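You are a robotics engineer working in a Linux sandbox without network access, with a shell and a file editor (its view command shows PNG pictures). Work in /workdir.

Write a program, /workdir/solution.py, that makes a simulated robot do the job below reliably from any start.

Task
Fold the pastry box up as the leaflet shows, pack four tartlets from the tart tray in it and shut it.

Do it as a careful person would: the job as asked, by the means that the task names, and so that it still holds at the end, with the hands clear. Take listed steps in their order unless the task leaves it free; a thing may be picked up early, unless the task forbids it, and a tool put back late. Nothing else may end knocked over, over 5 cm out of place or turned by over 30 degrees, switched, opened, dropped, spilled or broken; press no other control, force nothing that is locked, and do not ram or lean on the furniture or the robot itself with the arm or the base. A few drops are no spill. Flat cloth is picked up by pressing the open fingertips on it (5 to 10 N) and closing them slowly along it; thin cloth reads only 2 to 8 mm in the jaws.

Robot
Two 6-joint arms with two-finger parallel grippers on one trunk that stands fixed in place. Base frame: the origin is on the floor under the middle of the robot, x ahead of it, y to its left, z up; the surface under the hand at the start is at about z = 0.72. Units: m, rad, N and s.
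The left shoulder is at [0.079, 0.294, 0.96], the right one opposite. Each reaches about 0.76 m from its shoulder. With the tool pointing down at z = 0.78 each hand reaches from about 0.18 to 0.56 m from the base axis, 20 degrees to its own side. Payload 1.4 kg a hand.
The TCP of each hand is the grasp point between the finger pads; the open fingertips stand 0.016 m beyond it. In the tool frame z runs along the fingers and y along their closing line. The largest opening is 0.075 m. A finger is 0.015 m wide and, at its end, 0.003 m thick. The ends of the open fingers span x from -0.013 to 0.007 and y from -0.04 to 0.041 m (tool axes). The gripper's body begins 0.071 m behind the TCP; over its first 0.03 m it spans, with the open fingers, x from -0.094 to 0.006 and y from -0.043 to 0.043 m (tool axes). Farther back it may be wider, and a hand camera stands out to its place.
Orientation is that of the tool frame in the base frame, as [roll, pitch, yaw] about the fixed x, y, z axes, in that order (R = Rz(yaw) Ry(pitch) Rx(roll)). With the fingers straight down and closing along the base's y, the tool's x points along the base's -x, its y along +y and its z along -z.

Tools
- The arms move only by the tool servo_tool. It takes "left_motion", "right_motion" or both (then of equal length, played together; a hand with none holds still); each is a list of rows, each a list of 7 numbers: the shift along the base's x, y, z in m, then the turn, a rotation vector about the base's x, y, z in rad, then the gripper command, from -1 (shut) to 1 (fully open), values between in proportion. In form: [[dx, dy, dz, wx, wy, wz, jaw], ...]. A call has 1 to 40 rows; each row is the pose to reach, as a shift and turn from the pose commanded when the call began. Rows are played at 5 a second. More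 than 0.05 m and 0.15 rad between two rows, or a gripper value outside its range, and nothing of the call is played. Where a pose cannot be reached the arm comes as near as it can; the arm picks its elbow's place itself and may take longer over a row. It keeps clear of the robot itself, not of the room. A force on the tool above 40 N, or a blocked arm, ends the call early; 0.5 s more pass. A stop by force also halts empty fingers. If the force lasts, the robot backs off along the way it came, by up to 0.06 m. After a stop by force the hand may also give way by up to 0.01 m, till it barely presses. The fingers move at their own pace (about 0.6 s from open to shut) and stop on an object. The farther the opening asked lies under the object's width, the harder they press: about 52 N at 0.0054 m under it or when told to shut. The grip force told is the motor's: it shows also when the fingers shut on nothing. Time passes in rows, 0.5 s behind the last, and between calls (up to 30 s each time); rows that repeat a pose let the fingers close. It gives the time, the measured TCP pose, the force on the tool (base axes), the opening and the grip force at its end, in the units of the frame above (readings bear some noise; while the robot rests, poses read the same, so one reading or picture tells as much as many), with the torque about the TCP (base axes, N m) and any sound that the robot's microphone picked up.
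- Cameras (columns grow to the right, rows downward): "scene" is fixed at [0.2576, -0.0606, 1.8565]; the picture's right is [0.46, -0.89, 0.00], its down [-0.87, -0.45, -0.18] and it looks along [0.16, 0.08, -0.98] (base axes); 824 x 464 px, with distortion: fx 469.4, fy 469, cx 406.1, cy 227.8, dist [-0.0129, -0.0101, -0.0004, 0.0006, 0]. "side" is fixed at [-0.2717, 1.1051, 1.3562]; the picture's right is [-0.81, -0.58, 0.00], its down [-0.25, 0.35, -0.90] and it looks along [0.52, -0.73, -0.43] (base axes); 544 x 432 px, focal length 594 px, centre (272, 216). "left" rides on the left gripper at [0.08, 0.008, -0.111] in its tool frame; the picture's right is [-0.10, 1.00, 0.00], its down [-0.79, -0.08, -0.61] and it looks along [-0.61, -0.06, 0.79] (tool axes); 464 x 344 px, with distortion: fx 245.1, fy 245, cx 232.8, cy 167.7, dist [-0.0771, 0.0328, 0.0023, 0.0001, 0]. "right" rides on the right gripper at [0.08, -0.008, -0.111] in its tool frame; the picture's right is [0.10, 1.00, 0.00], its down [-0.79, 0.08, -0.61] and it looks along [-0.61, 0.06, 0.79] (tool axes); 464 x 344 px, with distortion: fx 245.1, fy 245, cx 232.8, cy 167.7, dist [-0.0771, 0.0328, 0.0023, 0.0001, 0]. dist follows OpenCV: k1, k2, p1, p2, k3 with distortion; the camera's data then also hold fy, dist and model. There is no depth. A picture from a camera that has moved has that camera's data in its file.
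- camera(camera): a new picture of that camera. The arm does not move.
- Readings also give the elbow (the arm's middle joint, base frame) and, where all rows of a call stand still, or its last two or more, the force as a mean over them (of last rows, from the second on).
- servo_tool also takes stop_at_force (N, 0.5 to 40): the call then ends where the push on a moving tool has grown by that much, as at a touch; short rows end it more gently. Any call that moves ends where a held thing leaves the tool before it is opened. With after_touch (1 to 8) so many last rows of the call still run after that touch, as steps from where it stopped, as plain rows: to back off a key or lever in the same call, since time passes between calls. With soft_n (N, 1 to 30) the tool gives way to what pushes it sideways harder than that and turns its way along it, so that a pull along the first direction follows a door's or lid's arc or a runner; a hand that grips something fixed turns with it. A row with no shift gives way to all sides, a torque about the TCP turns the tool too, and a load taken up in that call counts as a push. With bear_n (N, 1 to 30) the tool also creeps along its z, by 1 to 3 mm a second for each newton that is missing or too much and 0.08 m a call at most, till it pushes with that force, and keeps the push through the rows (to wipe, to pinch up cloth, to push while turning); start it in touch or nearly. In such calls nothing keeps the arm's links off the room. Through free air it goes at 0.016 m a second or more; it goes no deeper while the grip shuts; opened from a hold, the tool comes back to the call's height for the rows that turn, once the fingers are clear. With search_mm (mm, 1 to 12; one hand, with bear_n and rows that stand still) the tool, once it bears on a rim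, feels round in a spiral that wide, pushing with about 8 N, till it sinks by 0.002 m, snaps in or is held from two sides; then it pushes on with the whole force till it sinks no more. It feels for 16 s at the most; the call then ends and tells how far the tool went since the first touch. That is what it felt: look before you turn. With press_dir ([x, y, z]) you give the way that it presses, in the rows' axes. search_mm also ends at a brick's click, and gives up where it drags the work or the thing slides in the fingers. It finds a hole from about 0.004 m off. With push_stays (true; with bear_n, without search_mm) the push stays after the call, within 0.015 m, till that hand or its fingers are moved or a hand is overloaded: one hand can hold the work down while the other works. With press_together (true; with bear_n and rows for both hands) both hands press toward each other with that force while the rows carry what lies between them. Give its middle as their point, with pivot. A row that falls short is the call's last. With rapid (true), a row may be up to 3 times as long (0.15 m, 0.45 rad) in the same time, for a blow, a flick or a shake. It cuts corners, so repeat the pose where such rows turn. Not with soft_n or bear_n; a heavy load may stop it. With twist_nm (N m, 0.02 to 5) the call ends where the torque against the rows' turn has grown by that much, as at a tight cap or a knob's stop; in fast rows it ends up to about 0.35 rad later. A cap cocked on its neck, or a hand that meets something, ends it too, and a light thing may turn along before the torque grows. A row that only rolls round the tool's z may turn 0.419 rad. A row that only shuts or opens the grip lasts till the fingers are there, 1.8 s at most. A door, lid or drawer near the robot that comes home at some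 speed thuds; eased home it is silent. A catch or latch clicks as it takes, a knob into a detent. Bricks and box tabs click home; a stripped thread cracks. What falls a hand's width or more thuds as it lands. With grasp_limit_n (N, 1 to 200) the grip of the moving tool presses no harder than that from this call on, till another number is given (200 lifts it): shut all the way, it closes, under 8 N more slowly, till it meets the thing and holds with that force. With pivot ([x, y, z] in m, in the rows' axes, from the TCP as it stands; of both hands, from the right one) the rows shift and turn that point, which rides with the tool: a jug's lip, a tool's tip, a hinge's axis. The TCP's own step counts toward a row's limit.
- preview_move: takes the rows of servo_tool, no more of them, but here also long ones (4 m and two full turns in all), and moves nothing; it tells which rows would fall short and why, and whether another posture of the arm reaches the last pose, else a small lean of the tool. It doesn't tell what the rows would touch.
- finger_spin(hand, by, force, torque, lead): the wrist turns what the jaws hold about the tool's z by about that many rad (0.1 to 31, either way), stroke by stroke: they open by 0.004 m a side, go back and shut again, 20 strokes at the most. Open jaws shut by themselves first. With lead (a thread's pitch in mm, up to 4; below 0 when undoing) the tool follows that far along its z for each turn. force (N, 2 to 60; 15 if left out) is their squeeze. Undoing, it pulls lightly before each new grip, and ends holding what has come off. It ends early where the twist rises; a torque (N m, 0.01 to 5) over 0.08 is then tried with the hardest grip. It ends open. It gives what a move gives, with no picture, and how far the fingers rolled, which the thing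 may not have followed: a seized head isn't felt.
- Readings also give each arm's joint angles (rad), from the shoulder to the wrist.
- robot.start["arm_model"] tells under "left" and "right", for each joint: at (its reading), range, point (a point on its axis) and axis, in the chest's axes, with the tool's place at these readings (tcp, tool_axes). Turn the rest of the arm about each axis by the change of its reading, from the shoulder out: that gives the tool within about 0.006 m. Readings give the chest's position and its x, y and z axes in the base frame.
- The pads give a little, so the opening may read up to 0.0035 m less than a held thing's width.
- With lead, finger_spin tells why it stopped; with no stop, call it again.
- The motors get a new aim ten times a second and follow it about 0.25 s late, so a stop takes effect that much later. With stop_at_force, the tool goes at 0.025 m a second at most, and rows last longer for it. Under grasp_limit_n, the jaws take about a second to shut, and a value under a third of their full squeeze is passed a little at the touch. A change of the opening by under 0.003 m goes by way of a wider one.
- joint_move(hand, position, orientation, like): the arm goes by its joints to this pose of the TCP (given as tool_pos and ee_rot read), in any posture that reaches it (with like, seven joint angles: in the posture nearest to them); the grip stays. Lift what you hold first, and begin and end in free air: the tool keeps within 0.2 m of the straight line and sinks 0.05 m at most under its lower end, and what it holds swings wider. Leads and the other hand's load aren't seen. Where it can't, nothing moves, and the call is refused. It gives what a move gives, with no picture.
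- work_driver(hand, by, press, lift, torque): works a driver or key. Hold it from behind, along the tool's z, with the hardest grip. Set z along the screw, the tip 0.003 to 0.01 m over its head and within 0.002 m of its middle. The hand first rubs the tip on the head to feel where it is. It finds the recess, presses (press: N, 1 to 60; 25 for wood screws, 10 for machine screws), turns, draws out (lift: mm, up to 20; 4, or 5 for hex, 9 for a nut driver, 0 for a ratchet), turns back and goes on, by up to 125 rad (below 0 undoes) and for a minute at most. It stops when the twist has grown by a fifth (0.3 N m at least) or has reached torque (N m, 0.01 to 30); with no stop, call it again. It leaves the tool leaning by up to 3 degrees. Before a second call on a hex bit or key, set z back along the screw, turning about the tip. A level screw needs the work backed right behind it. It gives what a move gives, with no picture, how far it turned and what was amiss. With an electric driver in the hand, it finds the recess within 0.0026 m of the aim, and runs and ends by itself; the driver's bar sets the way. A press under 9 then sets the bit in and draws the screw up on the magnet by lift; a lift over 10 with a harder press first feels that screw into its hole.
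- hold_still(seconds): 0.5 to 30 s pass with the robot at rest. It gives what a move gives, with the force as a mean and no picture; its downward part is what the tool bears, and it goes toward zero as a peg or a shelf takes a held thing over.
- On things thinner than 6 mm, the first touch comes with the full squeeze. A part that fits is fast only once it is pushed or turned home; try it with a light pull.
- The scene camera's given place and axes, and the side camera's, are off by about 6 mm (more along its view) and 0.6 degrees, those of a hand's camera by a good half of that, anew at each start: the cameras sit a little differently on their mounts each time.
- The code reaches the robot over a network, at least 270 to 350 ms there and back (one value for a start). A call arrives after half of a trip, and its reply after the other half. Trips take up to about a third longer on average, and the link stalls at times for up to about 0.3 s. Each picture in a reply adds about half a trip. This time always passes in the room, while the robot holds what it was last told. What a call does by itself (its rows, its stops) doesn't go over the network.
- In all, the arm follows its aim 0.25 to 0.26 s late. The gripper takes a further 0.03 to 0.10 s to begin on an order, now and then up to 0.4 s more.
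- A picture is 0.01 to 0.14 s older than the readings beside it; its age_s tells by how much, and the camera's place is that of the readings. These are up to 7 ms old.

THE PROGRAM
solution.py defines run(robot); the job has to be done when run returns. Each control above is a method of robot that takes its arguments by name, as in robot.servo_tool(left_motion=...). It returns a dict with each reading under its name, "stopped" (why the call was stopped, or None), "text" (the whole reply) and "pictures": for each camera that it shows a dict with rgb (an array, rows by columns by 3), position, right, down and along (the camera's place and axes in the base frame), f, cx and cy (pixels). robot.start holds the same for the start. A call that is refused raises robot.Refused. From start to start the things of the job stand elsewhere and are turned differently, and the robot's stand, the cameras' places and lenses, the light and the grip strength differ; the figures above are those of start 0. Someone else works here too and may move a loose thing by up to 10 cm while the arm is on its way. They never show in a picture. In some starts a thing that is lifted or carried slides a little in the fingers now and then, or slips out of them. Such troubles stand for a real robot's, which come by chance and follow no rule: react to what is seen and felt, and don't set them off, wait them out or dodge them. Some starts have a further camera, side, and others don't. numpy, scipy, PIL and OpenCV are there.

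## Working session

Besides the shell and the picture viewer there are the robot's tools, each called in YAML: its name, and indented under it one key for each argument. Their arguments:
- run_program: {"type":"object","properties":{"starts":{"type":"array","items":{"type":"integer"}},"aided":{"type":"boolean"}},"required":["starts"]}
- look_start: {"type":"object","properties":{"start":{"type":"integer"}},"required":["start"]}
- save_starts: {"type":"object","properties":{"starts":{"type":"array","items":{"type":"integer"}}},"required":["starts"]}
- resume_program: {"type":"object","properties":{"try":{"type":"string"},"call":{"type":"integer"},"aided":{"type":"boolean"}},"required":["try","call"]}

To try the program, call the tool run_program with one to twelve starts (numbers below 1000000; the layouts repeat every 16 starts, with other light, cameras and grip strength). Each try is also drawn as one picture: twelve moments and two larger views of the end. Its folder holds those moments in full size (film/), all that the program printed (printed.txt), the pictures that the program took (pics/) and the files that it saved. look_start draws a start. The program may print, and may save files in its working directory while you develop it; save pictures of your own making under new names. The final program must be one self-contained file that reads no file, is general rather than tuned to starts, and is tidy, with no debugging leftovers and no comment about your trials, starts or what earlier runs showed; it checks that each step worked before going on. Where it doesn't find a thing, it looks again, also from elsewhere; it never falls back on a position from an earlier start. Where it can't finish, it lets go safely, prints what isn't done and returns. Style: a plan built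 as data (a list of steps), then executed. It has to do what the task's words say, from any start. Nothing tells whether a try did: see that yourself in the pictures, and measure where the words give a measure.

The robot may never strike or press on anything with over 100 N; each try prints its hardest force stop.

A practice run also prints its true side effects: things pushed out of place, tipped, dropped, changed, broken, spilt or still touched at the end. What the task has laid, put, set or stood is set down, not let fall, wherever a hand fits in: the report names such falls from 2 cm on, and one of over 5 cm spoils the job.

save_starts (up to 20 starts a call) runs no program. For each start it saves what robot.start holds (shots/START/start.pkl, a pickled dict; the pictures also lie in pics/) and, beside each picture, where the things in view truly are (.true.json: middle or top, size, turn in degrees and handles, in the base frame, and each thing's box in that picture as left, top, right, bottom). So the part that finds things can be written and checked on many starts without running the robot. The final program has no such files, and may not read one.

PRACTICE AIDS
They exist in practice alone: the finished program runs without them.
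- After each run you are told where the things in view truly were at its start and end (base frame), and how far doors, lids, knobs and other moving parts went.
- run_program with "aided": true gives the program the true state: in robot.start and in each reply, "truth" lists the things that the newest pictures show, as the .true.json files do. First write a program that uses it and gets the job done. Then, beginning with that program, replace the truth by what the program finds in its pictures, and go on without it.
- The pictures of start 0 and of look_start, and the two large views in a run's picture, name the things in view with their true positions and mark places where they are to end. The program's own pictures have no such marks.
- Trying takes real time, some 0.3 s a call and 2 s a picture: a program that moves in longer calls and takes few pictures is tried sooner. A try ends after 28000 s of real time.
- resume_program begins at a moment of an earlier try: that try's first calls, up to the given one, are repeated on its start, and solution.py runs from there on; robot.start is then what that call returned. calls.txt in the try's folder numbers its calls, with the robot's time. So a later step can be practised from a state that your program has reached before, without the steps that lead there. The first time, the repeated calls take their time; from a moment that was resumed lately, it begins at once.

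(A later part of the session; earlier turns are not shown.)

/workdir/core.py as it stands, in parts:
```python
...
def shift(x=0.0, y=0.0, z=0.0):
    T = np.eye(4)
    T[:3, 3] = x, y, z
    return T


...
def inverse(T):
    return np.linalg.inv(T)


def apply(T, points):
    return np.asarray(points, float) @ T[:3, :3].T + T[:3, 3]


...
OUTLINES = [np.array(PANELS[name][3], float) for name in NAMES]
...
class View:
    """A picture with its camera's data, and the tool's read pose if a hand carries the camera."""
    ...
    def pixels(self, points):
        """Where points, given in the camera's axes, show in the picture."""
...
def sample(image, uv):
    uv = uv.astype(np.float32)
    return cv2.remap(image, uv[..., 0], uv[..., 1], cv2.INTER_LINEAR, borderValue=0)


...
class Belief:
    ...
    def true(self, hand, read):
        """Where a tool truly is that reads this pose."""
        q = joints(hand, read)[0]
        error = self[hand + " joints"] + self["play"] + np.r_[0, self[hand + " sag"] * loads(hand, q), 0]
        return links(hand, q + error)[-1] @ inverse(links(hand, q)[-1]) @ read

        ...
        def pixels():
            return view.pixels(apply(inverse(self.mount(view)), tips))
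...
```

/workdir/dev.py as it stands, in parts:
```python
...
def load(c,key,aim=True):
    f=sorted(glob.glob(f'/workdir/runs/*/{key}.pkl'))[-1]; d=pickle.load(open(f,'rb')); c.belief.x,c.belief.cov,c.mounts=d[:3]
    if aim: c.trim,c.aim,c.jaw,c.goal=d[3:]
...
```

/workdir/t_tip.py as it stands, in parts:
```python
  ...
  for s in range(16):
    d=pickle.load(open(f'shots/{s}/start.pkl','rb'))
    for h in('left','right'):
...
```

View /workdir/v/a.png

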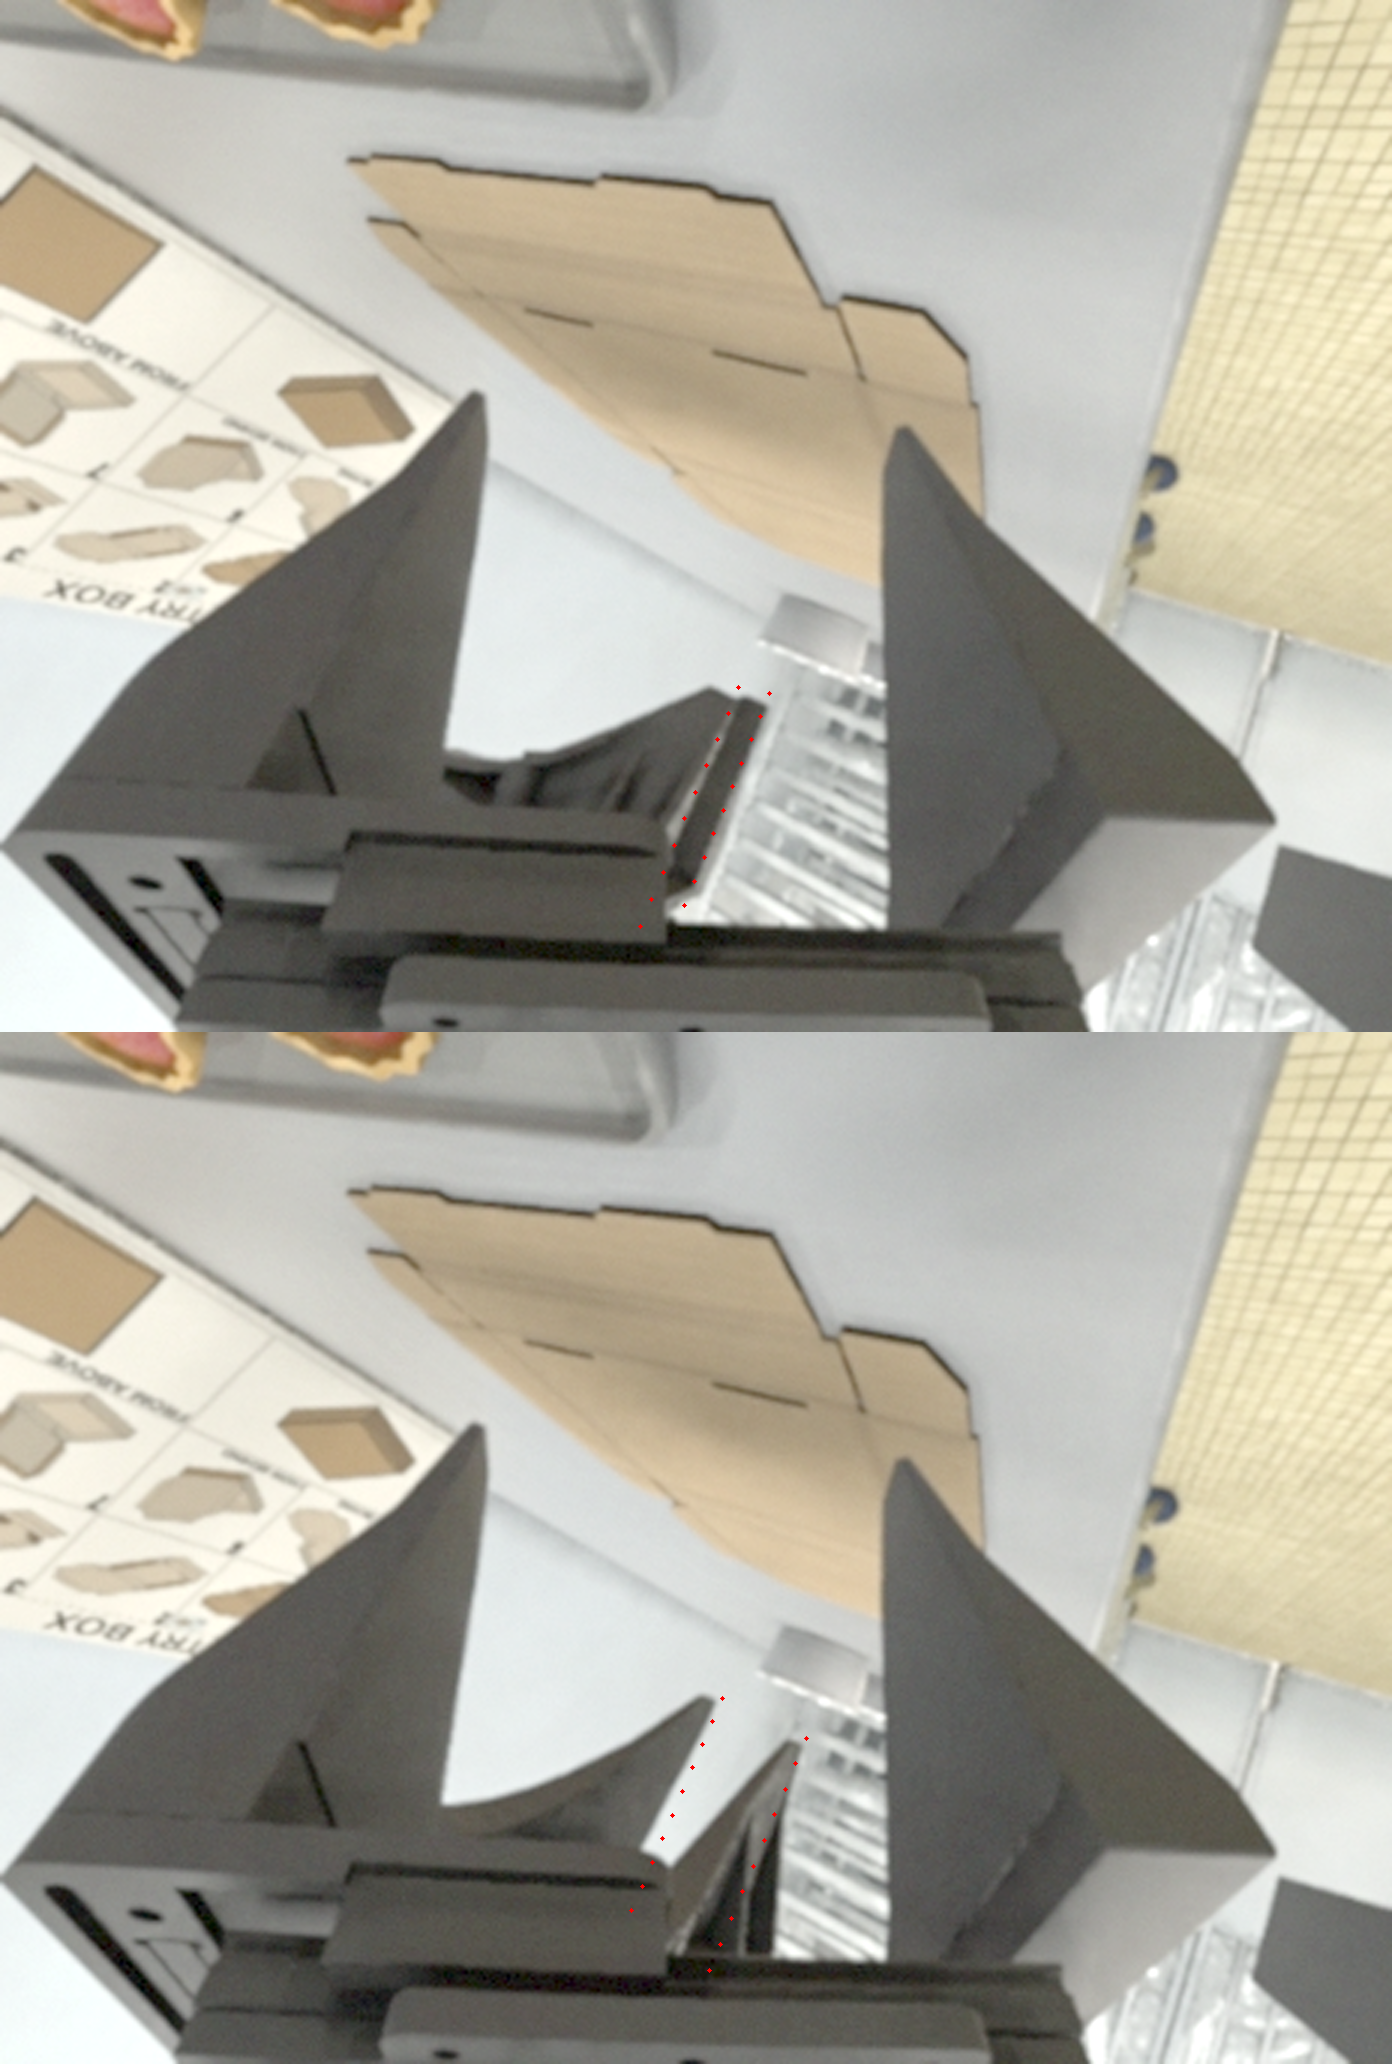

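```bash
cd /workdir && head -5 runs/038_start6/calls.txt; cat mock.py; ls shots/0 shots/0/pics; python3 - <<'E'
import json,glob,numpy as np
for s in range(16):
    things={}
    for f in glob.glob(f'/workdir/shots/{s}/pics/*.true.json')+glob.glob(f'/workdir/shots/{s}/*.true.json'):
        d=json.load(open(f)); d=d if isinstance(d,list) else d.get('things',d)
        for t in d:
            if t['name'].startswith('pastry box ') : continue
            p=t.get('centre') or t.get('middle') or t.get('top')
            things[(t['name'],tuple(np.round(p,3)))]=t
    print(s,'; '.join(f"{n} {p[0]:.2f},{p[1]:.2f} y{t.get('yaw',0):.0f}"+(f" s{t['size'][0]:.2f}x{t['size'][1]:.2f}" if s==0 and 'size' in t else '') for (n,p),t in sorted(things.items()) if -0.36<p[1]<0.8 and n!='tartlet'))
E
```

```text
1 2.8 s servo_tool
2 4.0 s servo_tool
3 5.2 s servo_tool
4 6.3 s servo_tool
5 6.7 s camera
# dry run of solution.py on a kinematic stand-in: python3 mock.py START
import sys,pickle,importlib,os,tempfile
sys.path.insert(0,'/workdir')
import dev
from core import *
import core
class Mock:
    class Refused(Exception): pass
    def __init__(s,n):
        s.start=pickle.load(open(f'/workdir/shots/{n}/start.pkl','rb'))
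        import json,glob
        s.start['truth']=json.load(open(glob.glob(f'/workdir/shots/{n}/pics/*scene*.true.json')[0]))['things']
        c=Cell(s); s.T=dict(c.aim); s.m=c.mounts; s.j={h:75 for h in HANDS}; s.n=0; s.rows=0
    def reply(s):
        r=dict(s.start,stopped=None,text='')
        for h in HANDS:
            r[h+'_tool_pos']=s.T[h][:3,3]/1000; r[h+'_ee_rot']=Rotation.from_matrix(s.T[h][:3,:3]).as_euler('xyz'); r[h+'_gripper_width']=s.j[h]/1000
        return r
    def servo_tool(s,**kw):
        s.n+=1; A=dict(s.T); worst={}
        n=max(len(kw.get(h+'_motion',[])) for h in HANDS); s.rows+=n
        for i in range(n):
            for h in HANDS:
                if h+'_motion' in kw:
                    r=kw[h+'_motion'][i]; T=turn(*np.degrees(r[3:6]))@A[h]; T[:3,3]=A[h][:3,3]+1000*np.array(r[:3]); s.T[h]=T; s.j[h]=(r[6]+1)*37.5
                    worst['reach '+h]=min(worst.get('reach '+h,99),margin(h,T))
                    worst['body '+h]=min(worst.get('body '+h,99),dev.body_gap(h,T,s.j[h])-8)
            worst['arms']=min(worst.get('arms',99),dev.arm_gap(s.T['left'],s.T['right'],s.j['left'],s.j['right'])-8)
        bad={k:round(v) for k,v in worst.items() if v<0}
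        if bad:
            import traceback
            ln=[f.lineno for f in traceback.extract_stack() if f.filename.endswith('solution.py')]
            print('!! line',ln,bad,{h:joints(h,s.T[h])[0].round() for h in HANDS if 'reach '+h in bad},file=sys.stderr)
        return s.reply()
    def hold_still(s,**k): return s.reply()
    def preview_move(s,**k): return dict(text='')
    def camera(s,camera):
        p=dict(s.start['pictures'].get(camera,s.start['pictures']['scene']))
        if camera in HANDS:
            T=s.T[camera]@s.m[camera]; p.update(position=T[:3,3]/1000,right=T[:3,0],down=T[:3,1],along=T[:3,2],rgb=p['rgb']*0)
        return dict(pictures={camera:p},stopped=None,text='')
_cmd=Cell.command
def command(self,hand,leg):
    T=self.belief.read(hand,self.belief.box()@leg.pose); m=margin(hand,T); g=dev.body_gap(hand,T,leg.jaw or 0)-8
    if m<0 or g<0:
        import traceback
        print('!! leg',[f.lineno for f in traceback.extract_stack() if f.filename.endswith('solution.py')],hand,round(m),round(g),joints(hand,T)[0].round(),file=sys.stderr)
    return _cmd(self,hand,leg)
Cell.command=command
if __name__=='__main__':
    import solution,io,contextlib
    for n in sys.argv[1:]:
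        os.chdir(tempfile.mkdtemp()); m=Mock(int(n))
        with contextlib.redirect_stdout(io.StringIO()): solution.run(m)
        print('start',n,'calls',m.n,'rows',m.rows)
shots/0:
pics
start.pkl

shots/0/pics:
000_left.json
000_left.png
000_left.true.json
000_right.json
000_right.png
000_right.true.json
000_scene.json
000_scene.png
000_scene.true.json
000_side.json
000_side.png
000_side.true.json
0 pastry box 0.40,0.24 y11 s0.16x0.17
1 hopper lid 0.31,-0.36 y-90; pastry box 0.28,0.14 y21; tart tray 0.43,-0.09 y-73
2 hopper lid 0.41,-0.36 y-90; pastry box 0.46,0.17 y-7
3 pastry box 0.45,0.08 y16; tart tray 0.56,-0.29 y-117
4 pastry box 0.38,0.09 y29
5 pastry box 0.33,0.15 y-15
6 pastry box 0.47,0.14 y-3; tart tray 0.54,-0.12 y-98
7 pastry box 0.35,-0.02 y-15; tart tray 0.41,-0.31 y75
8 pastry box 0.49,0.17 y14; tart tray 0.52,-0.12 y-100
9 pastry box 0.42,0.00 y8; tart tray 0.58,-0.23 y103
10 pastry box 0.47,0.17 y-21
11 pastry box 0.33,0.07 y11; tart tray 0.39,-0.30 y132
12 pastry box 0.45,0.16 y-11; tart tray 0.51,-0.13 y-97
13 pastry box 0.43,0.12 y-174
14 hopper lid 0.46,-0.36 y-90; pastry box 0.46,0.30 y19
15 pastry box 0.45,0.17 y-23; tart tray 0.50,-0.26 y-100
```

```bash
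cd /workdir && python3 - <<'E'
import pickle,sys
from dev import *
ims=[]
for s in range(16):
    st=pickle.load(open(f'shots/{s}/start.pkl','rb')); v=View('scene',st['pictures']['scene'])
    xs=np.arange(850,50,-2.6); ys=np.arange(700,-500,-2.6)
    Y,X=np.meshgrid(ys,xs); P=np.dstack([X,Y,0*X+722])
    uv=v.pixels(apply(inverse(v.pose),P)); im=sample(v.rgb,uv)[:,:,::-1]
    im=(255*np.clip(im/np.percentile(im,99),0,1)**0.8).astype(np.uint8).copy()
    F=shift(385,190,720)
    for o in OUTLINES:
        q=apply(F,np.c_[o,0*o[:,0]]); cv2.polylines(im,[np.c_[(700-q[:,1])/2.6,(850-q[:,0])/2.6].round().astype(np.int32)],True,(255,0,0),1)
    cv2.putText(im,str(s),(3,20),0,0.7,(0,0,255),2); ims.append(im)
cv2.imwrite('v/a.png',np.vstack([np.hstack(ims[i:i+4]) for i in range(0,16,4)]))
E
```

```text
(no output)
```

View /workdir/v/a.png

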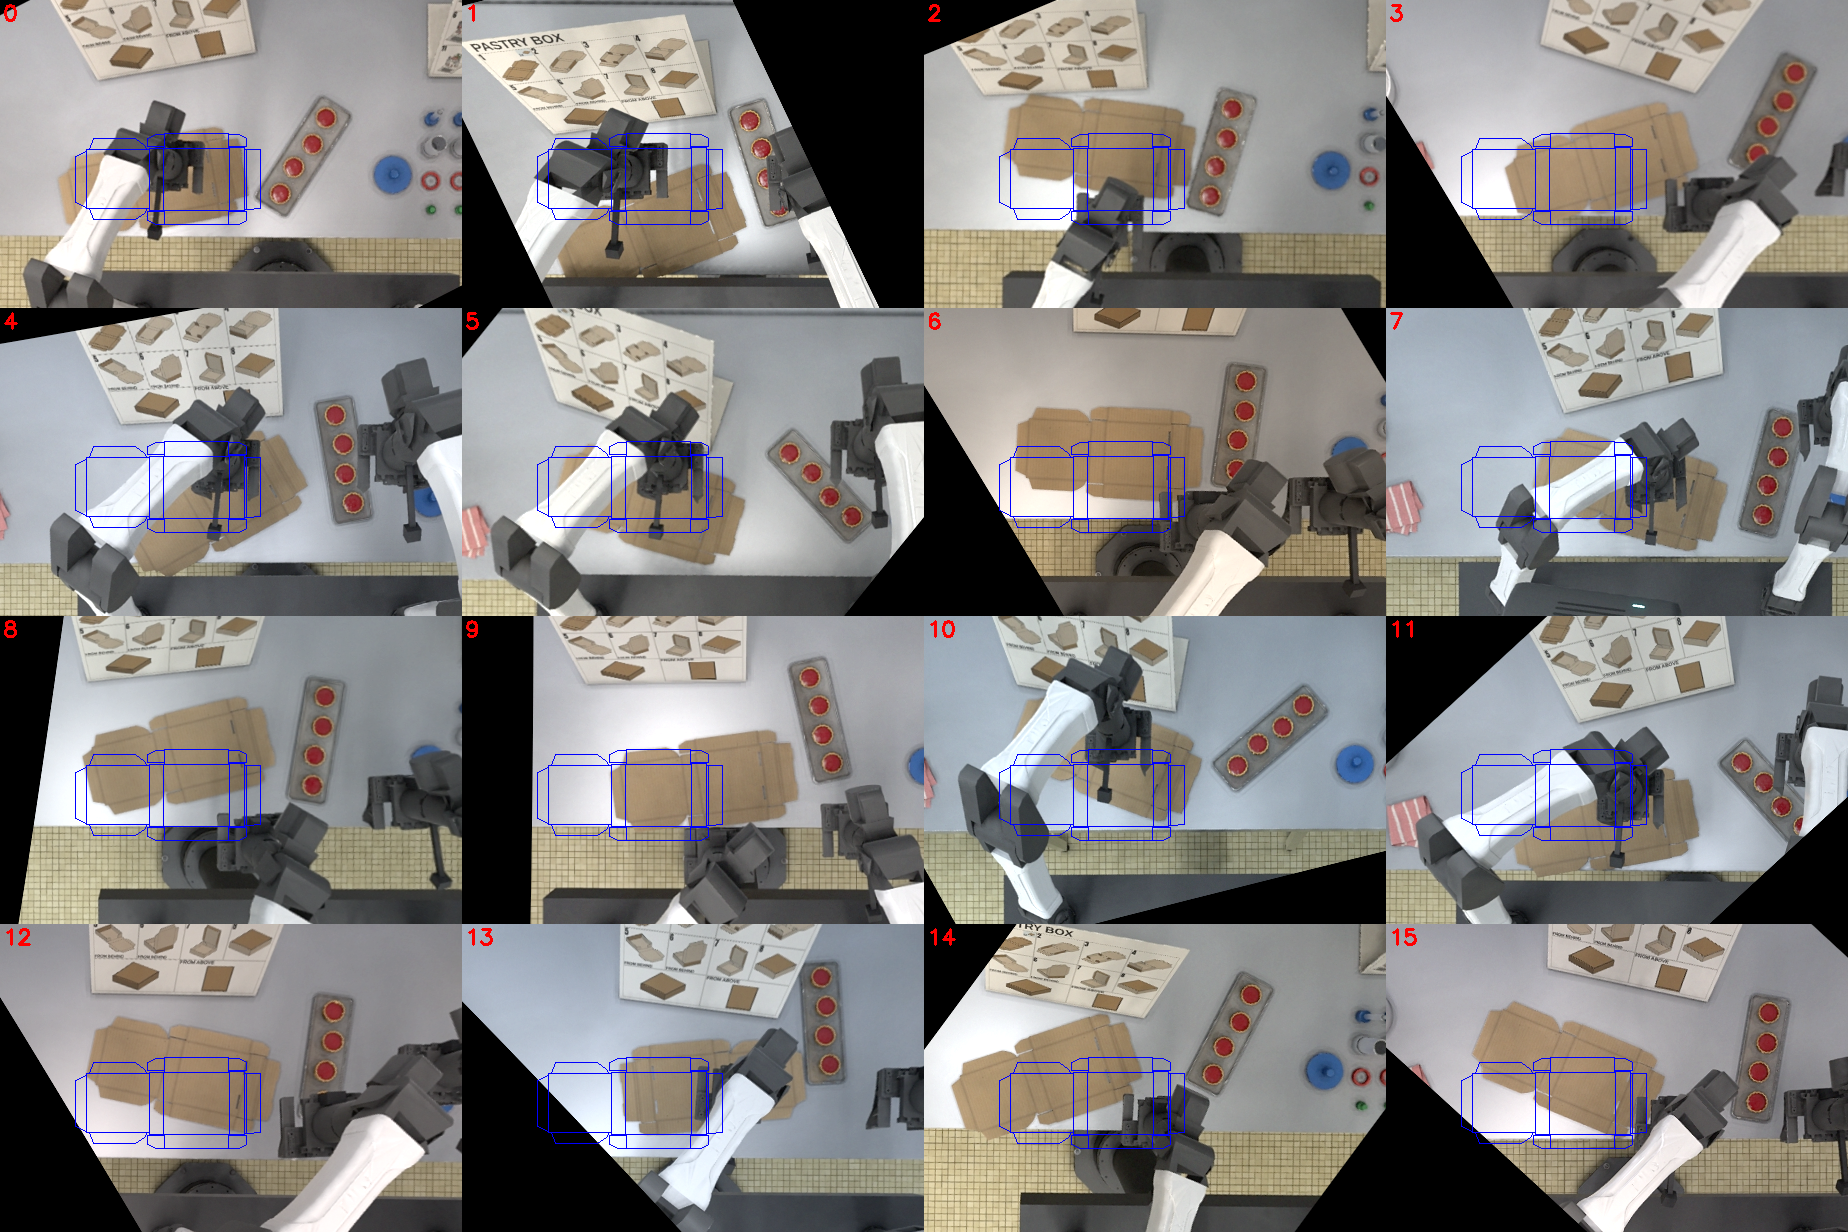

